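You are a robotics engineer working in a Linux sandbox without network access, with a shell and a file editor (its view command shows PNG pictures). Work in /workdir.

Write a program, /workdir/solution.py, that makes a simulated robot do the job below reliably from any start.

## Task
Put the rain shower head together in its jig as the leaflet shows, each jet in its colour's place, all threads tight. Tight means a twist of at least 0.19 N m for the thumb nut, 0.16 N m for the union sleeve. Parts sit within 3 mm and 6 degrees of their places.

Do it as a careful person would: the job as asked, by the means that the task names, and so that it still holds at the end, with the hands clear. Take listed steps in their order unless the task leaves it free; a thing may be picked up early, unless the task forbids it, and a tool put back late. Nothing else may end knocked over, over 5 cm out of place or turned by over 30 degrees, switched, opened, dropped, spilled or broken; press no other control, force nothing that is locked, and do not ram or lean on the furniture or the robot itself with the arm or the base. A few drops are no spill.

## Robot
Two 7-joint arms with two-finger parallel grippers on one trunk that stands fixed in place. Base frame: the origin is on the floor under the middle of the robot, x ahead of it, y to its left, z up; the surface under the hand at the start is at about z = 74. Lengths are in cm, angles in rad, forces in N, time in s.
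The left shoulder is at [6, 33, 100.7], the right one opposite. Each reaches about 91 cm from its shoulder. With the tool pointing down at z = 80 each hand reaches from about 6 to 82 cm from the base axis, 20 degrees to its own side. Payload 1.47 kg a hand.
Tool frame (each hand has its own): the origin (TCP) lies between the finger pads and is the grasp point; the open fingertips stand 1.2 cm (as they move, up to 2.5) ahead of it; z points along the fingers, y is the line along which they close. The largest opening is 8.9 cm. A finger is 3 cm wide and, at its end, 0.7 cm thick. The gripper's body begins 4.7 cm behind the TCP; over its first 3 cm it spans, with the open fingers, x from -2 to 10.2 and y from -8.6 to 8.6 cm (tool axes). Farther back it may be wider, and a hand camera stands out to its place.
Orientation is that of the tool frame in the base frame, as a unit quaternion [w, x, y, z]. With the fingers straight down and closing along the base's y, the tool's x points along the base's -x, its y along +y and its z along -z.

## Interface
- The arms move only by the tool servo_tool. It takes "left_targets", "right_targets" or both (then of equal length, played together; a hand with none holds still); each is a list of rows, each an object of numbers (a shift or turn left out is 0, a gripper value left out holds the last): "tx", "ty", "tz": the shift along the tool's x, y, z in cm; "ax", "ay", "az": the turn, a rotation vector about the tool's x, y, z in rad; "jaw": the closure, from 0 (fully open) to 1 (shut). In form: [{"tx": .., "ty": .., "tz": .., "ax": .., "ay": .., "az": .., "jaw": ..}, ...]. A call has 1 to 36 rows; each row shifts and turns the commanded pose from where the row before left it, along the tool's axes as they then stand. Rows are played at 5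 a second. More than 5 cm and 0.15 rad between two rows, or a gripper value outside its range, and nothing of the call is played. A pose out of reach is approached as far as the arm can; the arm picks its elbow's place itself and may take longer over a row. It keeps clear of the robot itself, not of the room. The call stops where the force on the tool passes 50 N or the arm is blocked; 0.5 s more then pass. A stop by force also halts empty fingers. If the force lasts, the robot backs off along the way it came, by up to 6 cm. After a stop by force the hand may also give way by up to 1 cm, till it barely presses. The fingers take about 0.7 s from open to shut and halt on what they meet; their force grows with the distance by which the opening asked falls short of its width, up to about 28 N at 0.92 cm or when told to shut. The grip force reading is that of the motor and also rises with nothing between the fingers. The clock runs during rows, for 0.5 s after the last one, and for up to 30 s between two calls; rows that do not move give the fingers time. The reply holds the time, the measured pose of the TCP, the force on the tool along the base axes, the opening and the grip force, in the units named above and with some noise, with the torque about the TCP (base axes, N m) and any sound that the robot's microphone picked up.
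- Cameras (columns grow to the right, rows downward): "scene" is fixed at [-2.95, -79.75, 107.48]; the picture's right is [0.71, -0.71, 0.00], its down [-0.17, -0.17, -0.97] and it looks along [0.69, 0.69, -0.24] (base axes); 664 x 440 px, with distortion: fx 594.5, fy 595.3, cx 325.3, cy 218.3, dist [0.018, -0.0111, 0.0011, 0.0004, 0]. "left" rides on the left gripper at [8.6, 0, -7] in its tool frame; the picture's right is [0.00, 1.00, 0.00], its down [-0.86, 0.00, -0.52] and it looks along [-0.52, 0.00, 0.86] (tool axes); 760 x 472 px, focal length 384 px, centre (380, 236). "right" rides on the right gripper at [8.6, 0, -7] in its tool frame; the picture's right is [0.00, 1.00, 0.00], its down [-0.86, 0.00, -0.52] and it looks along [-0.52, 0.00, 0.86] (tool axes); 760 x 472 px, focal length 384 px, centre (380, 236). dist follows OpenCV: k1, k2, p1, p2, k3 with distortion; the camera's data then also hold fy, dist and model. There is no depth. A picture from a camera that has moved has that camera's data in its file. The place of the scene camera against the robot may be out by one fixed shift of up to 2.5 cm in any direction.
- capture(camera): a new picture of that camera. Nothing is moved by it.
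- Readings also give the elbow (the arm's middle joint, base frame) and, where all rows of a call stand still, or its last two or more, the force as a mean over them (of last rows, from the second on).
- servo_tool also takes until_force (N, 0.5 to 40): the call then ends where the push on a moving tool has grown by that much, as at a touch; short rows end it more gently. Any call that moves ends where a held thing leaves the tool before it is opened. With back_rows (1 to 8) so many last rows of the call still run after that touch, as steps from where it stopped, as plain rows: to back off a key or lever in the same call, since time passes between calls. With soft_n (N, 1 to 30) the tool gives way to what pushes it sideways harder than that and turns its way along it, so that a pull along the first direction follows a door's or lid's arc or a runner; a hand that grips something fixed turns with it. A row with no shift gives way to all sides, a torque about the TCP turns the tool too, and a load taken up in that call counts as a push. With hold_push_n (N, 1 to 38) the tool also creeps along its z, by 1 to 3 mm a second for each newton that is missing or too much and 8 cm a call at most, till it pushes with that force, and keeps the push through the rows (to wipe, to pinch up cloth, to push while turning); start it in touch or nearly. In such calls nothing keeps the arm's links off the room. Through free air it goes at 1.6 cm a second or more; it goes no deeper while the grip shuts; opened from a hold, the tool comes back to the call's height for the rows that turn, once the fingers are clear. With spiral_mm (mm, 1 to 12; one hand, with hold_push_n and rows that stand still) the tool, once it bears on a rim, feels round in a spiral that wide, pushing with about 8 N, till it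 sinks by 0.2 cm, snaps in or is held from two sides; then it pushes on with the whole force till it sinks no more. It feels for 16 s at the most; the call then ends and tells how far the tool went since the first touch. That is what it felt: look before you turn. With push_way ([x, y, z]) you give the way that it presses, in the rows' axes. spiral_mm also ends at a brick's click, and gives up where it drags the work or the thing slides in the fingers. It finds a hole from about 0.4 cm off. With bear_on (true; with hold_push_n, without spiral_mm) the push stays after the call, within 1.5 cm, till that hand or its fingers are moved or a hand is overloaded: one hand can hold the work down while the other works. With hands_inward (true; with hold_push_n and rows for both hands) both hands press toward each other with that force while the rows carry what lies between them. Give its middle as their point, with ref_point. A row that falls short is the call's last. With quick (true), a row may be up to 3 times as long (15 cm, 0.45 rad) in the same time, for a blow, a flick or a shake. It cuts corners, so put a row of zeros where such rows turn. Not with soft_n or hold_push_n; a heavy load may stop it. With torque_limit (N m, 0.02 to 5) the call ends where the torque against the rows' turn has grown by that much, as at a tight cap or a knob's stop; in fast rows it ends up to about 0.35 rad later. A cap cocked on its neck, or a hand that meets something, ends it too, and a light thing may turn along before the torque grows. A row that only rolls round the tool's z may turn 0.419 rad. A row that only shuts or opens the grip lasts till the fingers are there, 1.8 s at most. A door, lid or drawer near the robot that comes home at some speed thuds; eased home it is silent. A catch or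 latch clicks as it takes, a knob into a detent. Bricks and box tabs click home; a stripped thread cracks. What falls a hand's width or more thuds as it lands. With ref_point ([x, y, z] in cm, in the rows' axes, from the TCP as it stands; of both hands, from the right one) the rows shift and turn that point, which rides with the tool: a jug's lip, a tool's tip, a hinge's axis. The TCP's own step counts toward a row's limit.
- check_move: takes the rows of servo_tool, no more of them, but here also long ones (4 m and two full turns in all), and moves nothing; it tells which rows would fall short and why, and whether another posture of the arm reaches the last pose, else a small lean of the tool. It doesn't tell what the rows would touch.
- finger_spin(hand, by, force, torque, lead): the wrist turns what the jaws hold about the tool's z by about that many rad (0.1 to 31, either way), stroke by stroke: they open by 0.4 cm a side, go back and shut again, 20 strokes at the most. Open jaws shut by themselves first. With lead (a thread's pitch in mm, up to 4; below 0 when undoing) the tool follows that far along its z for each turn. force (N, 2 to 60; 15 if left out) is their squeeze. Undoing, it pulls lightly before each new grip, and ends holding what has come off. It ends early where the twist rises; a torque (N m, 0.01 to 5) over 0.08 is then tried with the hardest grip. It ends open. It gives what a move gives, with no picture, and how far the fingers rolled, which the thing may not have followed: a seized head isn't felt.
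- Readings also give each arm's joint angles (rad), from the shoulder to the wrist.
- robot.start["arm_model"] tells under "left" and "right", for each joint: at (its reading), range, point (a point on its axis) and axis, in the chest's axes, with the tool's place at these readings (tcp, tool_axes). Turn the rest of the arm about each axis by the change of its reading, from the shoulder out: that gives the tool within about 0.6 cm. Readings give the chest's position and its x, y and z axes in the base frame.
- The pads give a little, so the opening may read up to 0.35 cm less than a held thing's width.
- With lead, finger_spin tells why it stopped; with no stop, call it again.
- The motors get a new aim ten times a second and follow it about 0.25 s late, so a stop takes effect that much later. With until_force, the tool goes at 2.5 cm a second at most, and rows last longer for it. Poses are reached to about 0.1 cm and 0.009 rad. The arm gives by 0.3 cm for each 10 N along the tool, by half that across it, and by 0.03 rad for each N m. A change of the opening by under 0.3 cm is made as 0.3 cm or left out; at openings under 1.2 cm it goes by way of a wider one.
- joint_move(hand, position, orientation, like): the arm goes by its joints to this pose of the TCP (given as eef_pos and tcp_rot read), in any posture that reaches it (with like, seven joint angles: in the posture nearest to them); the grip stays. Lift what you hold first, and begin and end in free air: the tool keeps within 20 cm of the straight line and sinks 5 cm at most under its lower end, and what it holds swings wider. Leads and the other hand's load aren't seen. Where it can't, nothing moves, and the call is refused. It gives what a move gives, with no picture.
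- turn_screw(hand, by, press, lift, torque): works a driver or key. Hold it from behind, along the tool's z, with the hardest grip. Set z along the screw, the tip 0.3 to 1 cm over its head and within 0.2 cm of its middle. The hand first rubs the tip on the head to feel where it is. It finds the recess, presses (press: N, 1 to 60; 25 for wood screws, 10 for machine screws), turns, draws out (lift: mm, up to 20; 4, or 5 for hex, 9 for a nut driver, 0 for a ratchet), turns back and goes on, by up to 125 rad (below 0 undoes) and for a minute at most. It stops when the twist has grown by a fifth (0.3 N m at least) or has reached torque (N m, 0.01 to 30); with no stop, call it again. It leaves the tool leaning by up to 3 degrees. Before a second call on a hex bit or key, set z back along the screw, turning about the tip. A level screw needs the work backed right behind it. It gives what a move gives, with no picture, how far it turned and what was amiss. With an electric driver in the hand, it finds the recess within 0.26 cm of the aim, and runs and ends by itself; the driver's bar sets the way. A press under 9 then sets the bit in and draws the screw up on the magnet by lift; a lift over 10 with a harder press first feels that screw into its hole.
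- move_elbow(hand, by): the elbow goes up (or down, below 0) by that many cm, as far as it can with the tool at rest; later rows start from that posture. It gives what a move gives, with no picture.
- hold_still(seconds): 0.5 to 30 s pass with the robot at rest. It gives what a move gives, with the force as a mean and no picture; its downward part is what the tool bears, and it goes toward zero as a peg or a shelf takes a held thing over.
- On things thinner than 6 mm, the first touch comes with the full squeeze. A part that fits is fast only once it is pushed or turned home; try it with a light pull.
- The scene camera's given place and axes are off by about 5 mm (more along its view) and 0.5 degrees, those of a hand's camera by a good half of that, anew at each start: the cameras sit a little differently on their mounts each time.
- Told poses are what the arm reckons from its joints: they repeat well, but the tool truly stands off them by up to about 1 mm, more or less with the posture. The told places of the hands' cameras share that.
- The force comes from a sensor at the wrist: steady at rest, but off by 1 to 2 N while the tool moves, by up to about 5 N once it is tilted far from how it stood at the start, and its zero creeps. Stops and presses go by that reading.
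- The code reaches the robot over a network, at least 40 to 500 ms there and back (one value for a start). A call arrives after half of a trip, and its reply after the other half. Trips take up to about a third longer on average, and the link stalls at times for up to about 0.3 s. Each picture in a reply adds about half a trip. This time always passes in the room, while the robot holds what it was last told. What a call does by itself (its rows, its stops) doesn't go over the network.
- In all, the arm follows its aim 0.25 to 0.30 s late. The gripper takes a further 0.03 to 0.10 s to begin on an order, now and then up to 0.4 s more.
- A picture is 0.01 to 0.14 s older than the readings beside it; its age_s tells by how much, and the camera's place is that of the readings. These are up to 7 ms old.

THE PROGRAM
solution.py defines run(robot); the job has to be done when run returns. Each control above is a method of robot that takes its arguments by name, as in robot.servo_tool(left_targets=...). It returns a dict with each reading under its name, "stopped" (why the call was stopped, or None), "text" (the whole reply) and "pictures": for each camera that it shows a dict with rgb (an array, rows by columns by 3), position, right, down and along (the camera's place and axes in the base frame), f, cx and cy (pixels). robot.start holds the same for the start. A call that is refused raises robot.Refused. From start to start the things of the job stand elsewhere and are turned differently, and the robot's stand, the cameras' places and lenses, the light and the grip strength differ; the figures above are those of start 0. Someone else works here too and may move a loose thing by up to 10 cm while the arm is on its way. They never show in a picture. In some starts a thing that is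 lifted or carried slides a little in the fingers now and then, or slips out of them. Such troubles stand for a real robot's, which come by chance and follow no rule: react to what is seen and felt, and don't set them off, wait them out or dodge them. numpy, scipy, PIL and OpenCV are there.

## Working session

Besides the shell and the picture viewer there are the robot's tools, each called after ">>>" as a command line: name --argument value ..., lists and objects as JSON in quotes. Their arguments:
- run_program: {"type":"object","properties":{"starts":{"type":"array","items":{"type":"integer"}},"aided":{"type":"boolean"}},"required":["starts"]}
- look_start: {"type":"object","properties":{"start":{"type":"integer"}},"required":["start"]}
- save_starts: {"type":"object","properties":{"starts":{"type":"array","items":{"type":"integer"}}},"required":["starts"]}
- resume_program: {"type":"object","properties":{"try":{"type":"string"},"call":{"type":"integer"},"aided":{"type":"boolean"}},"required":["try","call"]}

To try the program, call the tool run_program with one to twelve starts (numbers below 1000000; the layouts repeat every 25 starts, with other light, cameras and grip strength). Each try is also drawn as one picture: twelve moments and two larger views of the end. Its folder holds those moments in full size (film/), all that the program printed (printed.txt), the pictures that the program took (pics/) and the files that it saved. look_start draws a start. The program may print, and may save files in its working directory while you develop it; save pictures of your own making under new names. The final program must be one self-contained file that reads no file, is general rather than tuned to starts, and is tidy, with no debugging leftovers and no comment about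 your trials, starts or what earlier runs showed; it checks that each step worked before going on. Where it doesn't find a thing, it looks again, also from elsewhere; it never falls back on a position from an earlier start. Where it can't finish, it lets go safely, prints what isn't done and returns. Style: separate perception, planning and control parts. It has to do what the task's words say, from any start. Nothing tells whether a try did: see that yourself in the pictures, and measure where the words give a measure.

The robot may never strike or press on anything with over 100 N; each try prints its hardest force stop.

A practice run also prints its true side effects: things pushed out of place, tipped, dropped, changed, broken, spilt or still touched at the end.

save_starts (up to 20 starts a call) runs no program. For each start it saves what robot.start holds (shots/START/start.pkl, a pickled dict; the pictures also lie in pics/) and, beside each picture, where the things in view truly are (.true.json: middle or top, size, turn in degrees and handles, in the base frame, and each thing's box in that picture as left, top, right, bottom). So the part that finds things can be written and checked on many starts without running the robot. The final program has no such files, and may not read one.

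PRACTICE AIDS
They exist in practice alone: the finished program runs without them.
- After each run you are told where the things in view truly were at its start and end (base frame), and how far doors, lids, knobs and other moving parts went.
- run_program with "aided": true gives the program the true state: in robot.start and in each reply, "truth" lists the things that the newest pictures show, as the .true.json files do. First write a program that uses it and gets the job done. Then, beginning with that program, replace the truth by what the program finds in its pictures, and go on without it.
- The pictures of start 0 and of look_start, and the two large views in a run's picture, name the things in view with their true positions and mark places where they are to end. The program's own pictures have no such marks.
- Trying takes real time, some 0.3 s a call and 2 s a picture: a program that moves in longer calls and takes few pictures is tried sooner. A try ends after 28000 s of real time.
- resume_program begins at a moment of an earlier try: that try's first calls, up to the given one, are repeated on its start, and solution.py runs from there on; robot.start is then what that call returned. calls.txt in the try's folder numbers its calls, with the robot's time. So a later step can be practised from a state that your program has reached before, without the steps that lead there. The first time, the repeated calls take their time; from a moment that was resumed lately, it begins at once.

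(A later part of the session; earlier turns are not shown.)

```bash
    return [goal.turned(quarter * 90 * DEG * UP, goal.p) @ held.pose.inverse() for quarter in range(4)]


def aligned(held, tool, goal):
    """The tool pose next to tool that has the held part at goal."""
    if held.shape in KIT:
        return set_down(held, goal(held.shape.middle), bearing(np.cross(UP, tool.R[:, 1])))
    return max(seated_poses(held, goal), key=lambda pose: np.trace(pose.R.T @ tool.R))


def hook_poses(held, place):
    """The way in for the seal frame, which shrinks in a grip: tipped, its far wall goes
    down behind the far studs, is drawn against them, and is laid level round all four."""
    seal = place @ held.pose
    across = place.R[:, 1] * np.sign(place.R[:, 1] @ (seal.p - place.p))
    wall = seal.p - SEAL_WALL * across
    tipped = place.turned(7 * DEG * np.cross(UP, across), wall)
    over = STUD.height + 0.35
    return [tipped.raised(over + 2.5).shifted(3.5 * across), tipped.raised(over).shifted(3.5 * across),
            tipped.raised(over), place.raised(1.3)]


def pick_options(room, arms, thing, leans):
    """Yields cost, arm, tool pose, width and the part as held, for each way to pick the thing up."""
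    for pose, width in grips(thing, room.scene.floor_at(thing.middle), leans):
        for arm in arms:
            cost = room.cost(arm.shoulder, pose, hand_balls(width + GRIP_MARGIN))
            if cost < np.inf:
                yield cost, arm, pose, width, Thing(thing.shape, pose.inverse() @ thing.pose)


def cheapest_picks(room, arms, thing, leans):
    """Of the picks that leave the part alike in the same hand, the cheapest."""
    best = {}
    for option in sorted(pick_options(room, arms, thing, leans), key=lambda option: option[0]):
        _, arm, _, _, held = option
        attitude = held.pose.axis if thing.shape in KIT else held.pose.R.ravel()
        best.setdefault((arm, *np.round(attitude * 20 + 0.25)), option)
    return list(best.values())


def plan_fitting(scene, arms, thing, seat):
    """The best move that takes the thing straight to its seat, or None."""
    room, moves = Room(scene, [thing]), []
    righting = thing.shape in KIT and not thing.upright
    if righting and thing.shape not in (BALL_JOINT, FILTER):
        return None
    leans = np.array([-28, -20, -10, 0] if righting else [0, 10, 20, 28, 36]) * DEG
    for cost, arm, pick, width, held in cheapest_picks(room, arms, thing, leans):
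        balls = hand_balls(width + RELEASE_MARGIN)
        for place in seated_poses(held, seat.pose(scene)):
            if thing.shape is SEAL and room.clearance(hook_poses(held, place)[1], part_balls(held)) < 0.2:
                continue
            total = cost + room.cost(arm.shoulder, place, balls) + abs(np.pi - place.tilt) / (30 * DEG)
            moves.append(Move(total, arm, pick, place, width))
    return cheapest(moves)


def cheapest(moves):
    return min((move for move in moves if move.cost < np.inf), key=lambda move: move.cost, default=None)


def free_spots(room, thing, near):
    """A few bare places on the table with room for the thing, the handiest first."""
    scene = room.scene
    size = thing.shape.height / 2 + 2.5 if thing.shape in KIT else 1.42 * thing.shape.half + 0.5
    cells = xyz(MAP_X, MAP_Y, TABLE_Z)[::5, ::5][scene.inland[::5, ::5] > size + 3]
    gap = np.minimum(plan_distance(cells, room.blocks).min(1), scene.leaflet_distance(cells) - 3) - size
    cost = np.linalg.norm(cells[:, :2] - near[:2], axis=1) - 4 * np.minimum(gap, 4)
    chosen = []
    for cell in cells[gap > 0][np.argsort(cost[gap > 0])]:
        if len(chosen) < 6 and all(flat_distance(cell, other) > 9 for other in chosen):
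            chosen.append(cell)
    return chosen


def plan_regrip(scene, arms, thing, seat):
    """The best move that leaves the thing on the table in a handier place or attitude, or None."""
    room, shape, moves = Room(scene, [thing]), thing.shape, []
    handy = np.array([min(scene.plate.p[0] - 10, 55), seat.pose(scene).p[1] + 0.3 * thing.middle[1], TABLE_Z])
    tilts = [(0.0, 0.0)]
    if shape in KIT and not thing.upright:
        tilts = [(tilt, 2 * tilt) for tilt in np.arange(0, shape.steady, 4 * DEG)] + [(max(shape.rests), 5.0)]
    places = free_spots(room, thing, handy)
    for cost, arm, pick, width, held in cheapest_picks(room, arms, thing, np.array([-28, -15, 0, 15, 30, 42, 54]) * DEG):
        balls = hand_balls(width + GRIP_MARGIN)
        for (rank, spot), (tilt, penalty), yaw in itertools.product(enumerate(places), tilts, YAWS[8:17:2]):
            depth = shape.depth(tilt) if shape in KIT else shape.middle[2]
            place = set_down(held, spot + depth * UP, yaw, tilt)
            total = cost + room.cost(arm.shoulder, place, balls) + penalty + 0.4 * rank + abs(np.pi - pick.tilt)
            moves.append(Move(total, arm, pick, place, width))
    return cheapest(moves)


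@dataclass
class Stroke:
    """How an arm turns a threaded part: from the first yaw, clockwise, to the last."""
    pace: float
    arm: object
    lean: float
    first: float
    last: float

    def pose(self, thing, yaw):
        hold = thing.shape.hold
        return pinch(thing.pose.p + hold.pinch * UP, hold.pinch - hold.lowest, hand_rotation(yaw, self.lean), hold.width)


def plan_stroke(scene, arms, thing):
    """The stroke that turns the thing fastest, or None."""
    room, strokes = Room(scene, [thing]), []
    balls = hand_balls(thing.shape.hold.width + RELEASE_MARGIN)
    for arm, lean in itertools.product(arms, np.array([0, 12, 20, 28, 36, 44]) * DEG):
        yaws = bearing(thing.pose.p - arm.shoulder) + np.arange(140, -141, -10) * DEG * (0.5 if lean else 1)
        poses = [Stroke(0, arm, lean, yaw, yaw).pose(thing, yaw) for yaw in yaws]
        usable = [reach_cost(arm.shoulder, pose.shifted(1.5 * unit(pose.p - arm.shoulder))) < np.inf
                  and room.clearance(pose, balls) > 0.5 for pose in poses]
        for ok, run in itertools.groupby(zip(usable, yaws), key=lambda pair: pair[0]):
            run = [yaw for _, yaw in run]
            sweep = run[0] - run[-1]
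            if ok and sweep > 25 * DEG:
                strokes.append(Stroke(sweep / (5 + sweep * (3 if lean else 1)), arm, lean, run[0], run[-1]))
    return max(strokes, key=lambda stroke: stroke.pace * (1 - 0.2 * stroke.lean), default=None)


def sighting(tool, point, height=0.0):
    """The tool pose, shifted level, from which the camera shows point in its middle column,
    this far (in focal lengths) over the picture's middle."""
    camera = tool @ CAMERA_IN_TOOL
    ray = camera.R @ [0, -height, 1]
    return tool.shifted(point - camera.p - ray * (point[2] - camera.p[2]) / ray[2])


def viewpoints(scene, arm, point, height, count):
    """Up to count tool poses, this high over point, that show it from sides as different as can be."""
    room, balls = Room(scene), hand_balls(0)
    poses = [sighting(Pose(point + height * UP, hand_rotation(yaw, lean * DEG)), point, 0.15)
             for yaw in YAWS[::2] for lean in (0, 15, 30, 45)]
    options = [(room.cost(arm.shoulder, pose, balls), pose) for pose in poses if room.clearance(pose, balls) > 1.5]
    options = [(cost, pose, unit(pose(CAMERA_IN_TOOL.p) - point)) for cost, pose in options if cost < np.inf]
    chosen = []
    while options and len(chosen) < count:
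        def worth(option):
            spread = [np.linalg.norm(option[2] - other[2]) + 0.3 * abs(wrap(option[1].yaw - other[1].yaw))
                      for other in chosen]
            return min(spread, default=0) - 0.3 * option[0]
        chosen.append(options.pop(int(np.argmax([worth(option) for option in options]))))
    return sorted((pose for _, pose, _ in chosen), key=lambda pose: hand_angles(pose, arm.shoulder)[0])
E
cat > /tmp/t3.py <<'E'
exec(open('/workdir/dev/lib.py').read())
class A:
    def __init__(s,n,y): s.side=n; s.shoulder=np.array([6,y,100.7])
arms=[A('L',33),A('R',-33)]
for d in sorted(glob.glob('runs/014_*')):
    cams={'left':Camera(),'right':Camera()}
    fs=[f for f in sorted(glob.glob(d+'/pics/*.png')) if 'scene' not in f]
    t=time.time()
    V=[View(load(f),cams[f.split('_')[-1][:-4]],8.89 if '/000' in f else 0) for f in fs]
    pl=find_flat(face_plate(),V,74.95).pose; pl.p[2]=74.95
    for c in cams.values():
        vs=[v for v in V if v.camera is c and v.sees(pl(np.array(HOLES))).mean()>0.6]
        p=calibrate(c,vs,pl); c.offset+=pl.p-p.p
    lf=find_leaflet(V); print(d,pl.p,lf.p,lf.yaw/DEG,find_pattern(V, TABLE_Z, PATTERNS["leaflet"], LEAFLET_HALF + 4)[0])
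    S=Scene(V,pl,lf); print(time.time()-t,len(S.loose),np.array([th.score for th in S.loose]),np.array(S.clutter))
    print([hand_angles(p,a.shoulder)[:2]/DEG for a in arms for p in viewpoints(S,a,pl.p,12,3)])
    for seat in leaflet_steps():
        t=time.time()
        th=max((x for x in S.loose if x.shape is seat.shape),key=lambda x:x.middle[1])
        m=plan_fitting(S,arms,th,seat); tag=''
        if m is None: m=plan_regrip(S,arms,th,seat); tag='REGRIP'
        print('  ',seat.shape.name,th.middle,round(th.pose.tilt/DEG),tag,m and (m.arm.side,round(float(m.cost),1),hand_angles(m.pick,m.arm.shoulder)[:2]/DEG,hand_angles(m.place,m.arm.shoulder)[:2]/DEG,m.place.p).__repr__().replace('array',''),round(time.time()-t,1))
        S.loose.remove(th); S.built.append(Thing(seat.shape,seat.pose(S).raised(-seat.screw)))
        if seat.torque:
            k=plan_stroke(S,arms,S.built[-1]); print('       stroke',k.arm.side,np.array([k.lean,k.first,k.last])/DEG)
E
python3 /tmp/t3.py | sed 's/  */ /g'
```

```text
runs/014_start100 [66.9 -3.02 74.95] [84.8 -7.2 74. ] -2.5 3.0150585
14.078721523284912 19 [0.95 0.86 0.94 0.92 0.91 0.91 0.91 0.91 0.88 0.86 0.86 0.85 0.84 0.84 0.83 0.83 0.82 0.77 0.67] [[ 66.2 -44. 1.57 3.1 8.9 0. 75.7 ]]
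[array([-90., 45.]), array([-30., 15.]), array([30., 45.]), array([-30., 45.]), array([30., 15.]), array([90., 45.])]
 rain jet [47.35 32.59 75.05] 0 ('R', 0.9, ([60., 28.]), ([30., 28.]), ([70.55, 0.89, 78.38])) 0.1
 mist jet [60.91 41.94 75.05] 0 ('L', 0.3, ([15., 10.]), ([-30., 10.]), ([66.75, 1.26, 78.19])) 0.1
 rain jet [57.01 29.37 75.05] 0 ('L', 0.0, ([-0., -0.]), ([-30., -0.]), ([62.68, 1.17, 77.97])) 0.1
 mist jet [52.07 18.28 75.05] 0 ('R', 0.4, ([45., 10.]), ([30., 10.]), ([70.96, -3.08, 78.19])) 0.1
 massage jet [46.3 19.98 75.05] 0 ('R', 0.3, ([60., 0.]), ([30., -0.]), ([66.9 , -3.02, 77.97])) 0.1
 mist jet [52.89 6.73 75.05] 0 ('R', 0.0, ([45., -0.]), ([30., -0.]), ([62.7 , -3.03, 77.97])) 0.1
 rain jet [53.45 23.67 75.05] 0 ('R', 0.8, ([45., 20.]), ([-30., 20.]), ([70.8 , -7.03, 78.33])) 0.1
 mist jet [47.14 2.63 75.05] 0 ('R', 0.0, ([45., -0.]), ([30., -0.]), ([66.91, -7.22, 77.97])) 0.1
 rain jet [53.01 -0.21 75.04] 0 ('R', 0.0, ([30., 0.]), ([30., -0.]), ([62.71, -7.23, 77.97])) 0.1
 seal frame [ 67.36 -25.01 74.79] 0 ('R', 1.1, ([-4.2, 10. ]), ([ 0.19, 10. ]), ([ 66.77, -10.24, 78.4 ])) 0.1
 back cover [69.71 21.22 74.68] 0 ('L', 0.4, ([-26.8, 10. ]), ([-29.81, 10. ]), ([66.84, -2.99, 79.98])) 0.1
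 thumb nut [ 52.31 -12.04 74.75] 0 ('L', 0.7, ([-45., 20.]), ([-30., 20.]), ([72.89, 3.47, 80.72])) 0.1
 stroke L [ 28. 41.15 -88.85]
 thumb nut [ 48.67 -30.91 74.76] 0 ('R', 0.0, ([-0., 0.]), ([30., -0.]), ([60.58, 3.26, 80.36])) 0.1
 stroke L [ 0. 111.41 -168.59]
 thumb nut [ 45.48 -36.35 74.76] 0 ('R', 0.0, ([ 0., -0.]), ([30., -0.]), ([60.62, -9.34, 80.36])) 0.1
 stroke L [ 0. 102.22 -177.78]
 thumb nut [ 68.48 -36.83 74.75] 0 ('R', 0.5, ([-30., 10.]), ([15., 10.]), ([73.08, -9.34, 80.58])) 0.1
 stroke R [ 20. 89.42 -50.58]
 flow limiter [ 49.37 -43.57 74.8 ] 0 ('R', 0.3, ([-15., 10.]), ([30., 10.]), ([66.74, -3.11, 82.18])) 0.1
 ball joint [ 79.42 -22.87 76.36] 0 ('R', 0.7, ([15.31, 20. ]), ([30., 20.]), ([66.68, -3.14, 85.63])) 0.1
 union sleeve [ 85.39 -33.96 75.77] 0 ('R', 1.2, ([15., 36.]), ([30., 36.]), ([66.24, -3.4 , 83.22])) 0.0
 stroke R [ 0. 166.21 -113.79]
 inlet filter [ 57.42 -54.3 75.01] 0 ('R', 0.3, ([-15., 10.]), ([30., 10.]), ([66.75, -3.1 , 87.29])) 0.1
runs/014_start101 [67.1 -7.86 74.95] [84.8 -1.6 74. ] 5.0 2.935657
14.61493706703186 19 [0.87 0.71 0.92 0.92 0.83 0.82 0.73 0.7 0.7 0.69 0.68 0.67 0.67 0.64 0.63 0.6 0.6 0.56 0.54] [[ 63.4 -49. 1.57 3.3 6.1 0. 75.7 ]]
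[array([-90., 45.]), array([-30., 15.]), array([30., 45.]), array([-120., -0.]), array([-30., 45.]), array([30., 15.])]
 rain jet [74.5 5.73 75.03] 0 ('R', 1.0, ([30., 28.]), ([30., 28.]), ([70.79, -3.98, 78.38])) 0.1
 mist jet [55.16 30.94 75.05] 0 ('L', 0.4, ([-0., 10.]), ([-30., 10.]), ([66.99, -3.58, 78.19])) 0.1
 rain jet [46.41 -9.47 75.04] 0 ('R', 0.1, ([30., -0.]), ([-15., -0.]), ([62.92, -3.64, 77.97])) 0.1
 mist jet [46.73 19.4 75.03] 0 ('R', 0.4, ([45., 10.]), ([30., 10.]), ([71.17, -7.95, 78.19])) 0.1
 massage jet [52.72 23.51 75.03] 0 ('L', 0.7, ([-15., 20.]), ([-30., 20.]), ([66.79, -7.68, 78.33])) 0.1
 mist jet [45.97 10.92 75.02] 0 ('R', 0.0, ([45., 0.]), ([30., -0.]), ([62.9 , -7.84, 77.97])) 0.1
 rain jet [ 48.9 -21.38 75.05] 0 ('R', 0.4, ([15., 10.]), ([-30., 10.]), ([ 71.15, -12. , 78.19])) 0.1
 mist jet [ 52.54 -13.94 75.04] 0 ('R', 0.0, ([15., 0.]), ([30., -0.]), ([ 67.08, -12.06, 77.97])) 0.1
 rain jet [ 45.07 -39.31 75.06] 0 ('R', 0.0, ([-15., -0.]), ([30., -0.]), ([ 62.88, -12.04, 77.97])) 0.1
 seal frame [ 65.66 -28.59 74.82] 0 ('R', 1.1, ([10.27, 10. ]), ([-0.24, 10. ]), ([66.98, -0.64, 78.4 ])) 0.1
 back cover [67.43 19.92 74.62] 0 ('L', 0.7, ([-22.78, 20. ]), ([-30.24, 20. ]), ([66.95, -7.77, 80.12])) 0.1
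 thumb nut [51.42 1.29 74.75] 0 ('R', 0.7, ([30., 20.]), ([30., 20.]), ([73.14, -1.75, 80.72])) 0.1
 stroke R [ 36. 89.98 -40.02]
 thumb nut [ 50.92 -27.81 74.76] 0 ('R', 0.0, ([ 0., -0.]), ([30., -0.]), ([60.83, -1.53, 80.36])) 0.1
 stroke L [ 0. 107.8 -172.2]
 thumb nut [ 65.68 -41.43 74.77] 0 ('R', 0.0, ([-15., 0.]), ([15., -0.]), ([ 60.77, -14.13, 80.36])) 0.1
 stroke R [ 0. 159.01 -120.99]
 thumb nut [ 68.83 -56.1 74.76] 0 ('R', 0.4, ([-30., 10.]), ([15., 10.]), ([ 73.24, -14.22, 80.58])) 0.1
 stroke R [ 12. 85.6 -54.4]
 flow limiter [ 53.55 -56.67 74.8 ] 0 ('R', 0.3, ([-30. , 0.14]), ([15., -0.]), ([67.1 , -7.86, 81.96])) 0.1
 ball joint [ 53.68 -37.78 76.37] 0 ('R', 0.3, ([ 0.17, -0. ]), ([15., -0.]), ([67.1 , -7.86, 85.27])) 0.1
 union sleeve [ 86.17 -40.17 75.77] 0 ('R', 1.2, ([ 0., 36.]), ([15., 36.]), ([66.37, -8.06, 83.22])) 0.0
 stroke R [ 0. 162.37 -117.63]
 inlet filter [ 78.49 -26.32 75.01] 0 ('R', 0.7, ([-0., 20.]), ([15., 20.]), ([66.72, -7.96, 87.43])) 0.1
runs/014_start102 [71.84 2.03 74.95] [92.8 -2.4 74. ] 7.499999999999999 3.11005
13.410878419876099 19 [0.95 0.81 0.92 0.91 0.91 0.9 0.88 0.86 0.86 0.85 0.85 0.83 0.83 0.82 0.82 0.8 0.79 0.78 0.77] [[ 70.8 -39. 1.57 2.9 9.1 0. 75.7 ]]
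[array([-90., 45.]), array([-30., 15.]), array([30., 45.]), array([-30., 45.]), array([30., 30.]), array([90., 45.])]
 rain jet [51.54 22.18 75.04] 0 ('R', 1.2, ([45., 36.]), ([30., 36.]), ([75.15, 5.73, 78.37])) 0.1
 mist jet [55.28 50. 75.06] 0 ('L', 0.4, ([15., 10.]), ([-15., 10.]), ([71.68, 6.27, 78.19])) 0.1
 rain jet [49.51 15.16 75.04] 0 ('L', 0.1, ([-15., 0.]), ([-30., -0.]), ([67.63, 6.23, 77.97])) 0.1
 mist jet [60.04 38.1 75.05] 0 ('L', 0.9, ([-0., 28.]), ([-30., 28.]), ([75.51, 2.35, 78.38])) 0.1
 massage jet [51.75 56.5 75.03] 0 ('L', 0.7, ([30., 20.]), ([-30., 20.]), ([71.53, 2.21, 78.33])) 0.1
 mist jet [55.58 15.95 75.03] 0 ('L', 0.3, ([-15., 10.]), ([-30., 10.]), ([67.51, 2.1 , 78.19])) 0.1
 rain jet [55.65 7.14 75.04] 0 ('L', 0.9, ([-30., 28.]), ([-30., 28.]), ([75.51, -1.85, 78.38])) 0.1
 mist jet [ 52.06 -15.53 75.06] 0 ('L', 0.7, ([-45., 20.]), ([-30., 20.]), ([71.54, -1.99, 78.33])) 0.1
 rain jet [85.65 -5.4 75.02] 0 ('R', 2.5, ([15., 36.]), ([45., 36.]), ([66.92, -2.89, 78.37])) 0.0
 seal frame [ 75.37 -23.5 74.81] 0 ('R', 1.2, ([-10.93, 10. ]), ([ 0.09, 10. ]), ([71.69, -5.19, 78.4 ])) 0.0
 back cover [75.09 35.35 74.69] 0 ('L', 0.7, ([16.36, 20. ]), ([-29.91, 20. ]), ([71.69, 2.12, 80.12])) 0.1
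 thumb nut [57.81 -2.53 74.76] 0 ('L', 0.9, ([-30., 20.]), ([-15., 20.]), ([77.81, 8.43, 80.72])) 0.1
 stroke L [ 44. 41.13 -78.87]
 thumb nut [56. -8.38 74.76] 0 ('L', 0.0, ([-45., -0.]), ([-30., -0.]), ([65.53, 8.32, 80.36])) 0.2
 stroke L [ 0. 117.48 -162.52]
 thumb nut [ 55.19 -21.43 74.76] 0 ('R', 0.0, ([15., 0.]), ([30., -0.]), ([65.55, -4.28, 80.36])) 0.1
 stroke R [ 0. 165.75 -114.25]
 thumb nut [ 57.57 -50.4 74.76] 0 ('R', 0.9, ([-15., 28.]), ([15., 28.]), ([77.59, -4.41, 80.77])) 0.1
 stroke R [ 44. 76.72 -33.28]
 flow limiter [ 59.66 -26.65 74.81] 0 ('R', 0.8, ([-0., 20.]), ([30., 20.]), ([71.48, 1.83, 82.32])) 0.1
 ball joint [61.63 -8.98 76.36] 0 ('L', 0.7, ([-30.13, 20. ]), ([-30., 20.]), ([71.62, 2.16, 85.63])) 0.1
 union sleeve [ 69.93 -50.36 75.77] 0 ('R', 0.7, ([-15., 20.]), ([30., 20.]), ([71.64, 1.92, 83.17])) 0.1
 stroke L [ 28. 39.81 -90.19]
 inlet filter [51.37 -5.18 75.01] 0 ('L', 0.7, ([-45., 20.]), ([-30., 20.]), ([71.5 , 2.23, 87.43])) 0.1
runs/014_start103 [61.97 1.85 74.95] [82.8 3.2 74. ] 9.999999999999998 3.07333
16.986304759979248 19 [0.95 0.88 0.91 0.91 0.91 0.91 0.9 0.86 0.86 0.86 0.85 0.85 0.85 0.84 0.84 0.83 0.83 0.69 0.61] [[ 67.48 -42.62 1.37 3.2 9.16 0. 75.7 ]]
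[array([-150., -0.]), array([-30., -0.]), array([90., -0.]), array([-90., -0.]), array([30., 15.]), array([150., -0.])]
 rain jet [55.9 44.48 75.03] 0 ('L', 0.1, ([15., 0.]), ([15., -0.]), ([66.17, 6.05, 77.97])) 0.1
 mist jet [49.91 32.49 75.03] 0 ('L', 0.0, ([0., 0.]), ([-30., -0.]), ([61.97, 6.05, 77.97])) 0.1
 rain jet [50.06 25.76 75.03] 0 ('L', 0.0, ([-15., 0.]), ([-30., -0.]), ([57.77, 6.06, 77.97])) 0.1
 mist jet [41. 29.32 75.03] 0 ('L', 0.3, ([-0., -0.]), ([-30., -0.]), ([66.17, 1.85, 77.97])) 0.1
 massage jet [47.04 13.58 75.03] 0 ('R', 0.0, ([45., -0.]), ([30., -0.]), ([61.97, 1.85, 77.97])) 0.1
 mist jet [47.74 19.81 75.03] 0 ('L', 0.0, ([-15., 0.]), ([-30., -0.]), ([57.77, 1.86, 77.97])) 0.1
 rain jet [43.63 -5.36 75.03] 0 ('L', 0.3, ([-45., 10.]), ([-30., 10.]), ([66.03, -2.28, 78.19])) 0.1
 mist jet [46.47 4.46 75.04] 0 ('R', 0.0, ([45., 0.]), ([30., -0.]), ([61.96, -2.35, 77.97])) 0.1
 rain jet [ 58.15 -12.19 75.02] 0 ('R', 0.0, ([15., 0.]), ([30., -0.]), ([57.76, -2.34, 77.97])) 0.1
 seal frame [ 62.97 -26.64 74.77] 0 ('R', 1.1, ([-5.28, 10. ]), ([-0.08, 10. ]), ([61.8 , -5.37, 78.4 ])) 0.1
 back cover [63.63 25.5 74.64] 0 ('L', 0.0, ([-21.45, 0. ]), ([-15.08, 0. ]), ([61.97, 1.85, 79.76])) 0.1
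 thumb nut [48.71 -6.54 74.75] 0 ('L', 0.2, ([-45., -0.]), ([-15., -0.]), ([68.28, 8.14, 80.36])) 0.1
 stroke L [ 0. 118.24 -161.76]
 thumb nut [ 44.45 -13.32 74.75] 0 ('R', 0.0, ([30., -0.]), ([45., -0.]), ([55.68, 8.16, 80.36])) 0.1
 stroke L [ 0. 113.43 -166.57]
 thumb nut [ 69.6 -13.89 74.75] 0 ('R', 0.0, ([15., -0.]), ([30., -0.]), ([55.66, -4.44, 80.36])) 0.1
 stroke L [ 0. 102.99 -177.01]
 thumb nut [ 38.43 -40.81 74.76] 0 ('R', 0.3, ([-15., 10.]), ([30., 10.]), ([68.14, -4.53, 80.58])) 0.1
 stroke R [ 0. 164.63 -115.37]
 flow limiter [ 50.81 -18.83 74.8 ] 0 ('R', 0.3, ([15., 0.]), ([30., -0.]), ([61.97, 1.85, 81.96])) 0.1
 ball joint [ 66.39 -50.59 74.98] 96 ('R', 2.6, ([-99.9, -28. ]), ([30. , 68.47]), ([59.95, 0.69, 83.82])) 0.0
 union sleeve [ 49.63 -36.94 75.75] 0 ('R', 0.1, ([ 0., -0.]), ([30., -0.]), ([61.97, 1.85, 82.8 ])) 0.1
 stroke L [ 0. 110.9 -169.1]
 inlet filter [ 42.04 -31.56 75. ] 0 ('R', 0.3, ([ 0., 10.]), ([30., 10.]), ([61.82, 1.77, 87.29])) 0.1
```

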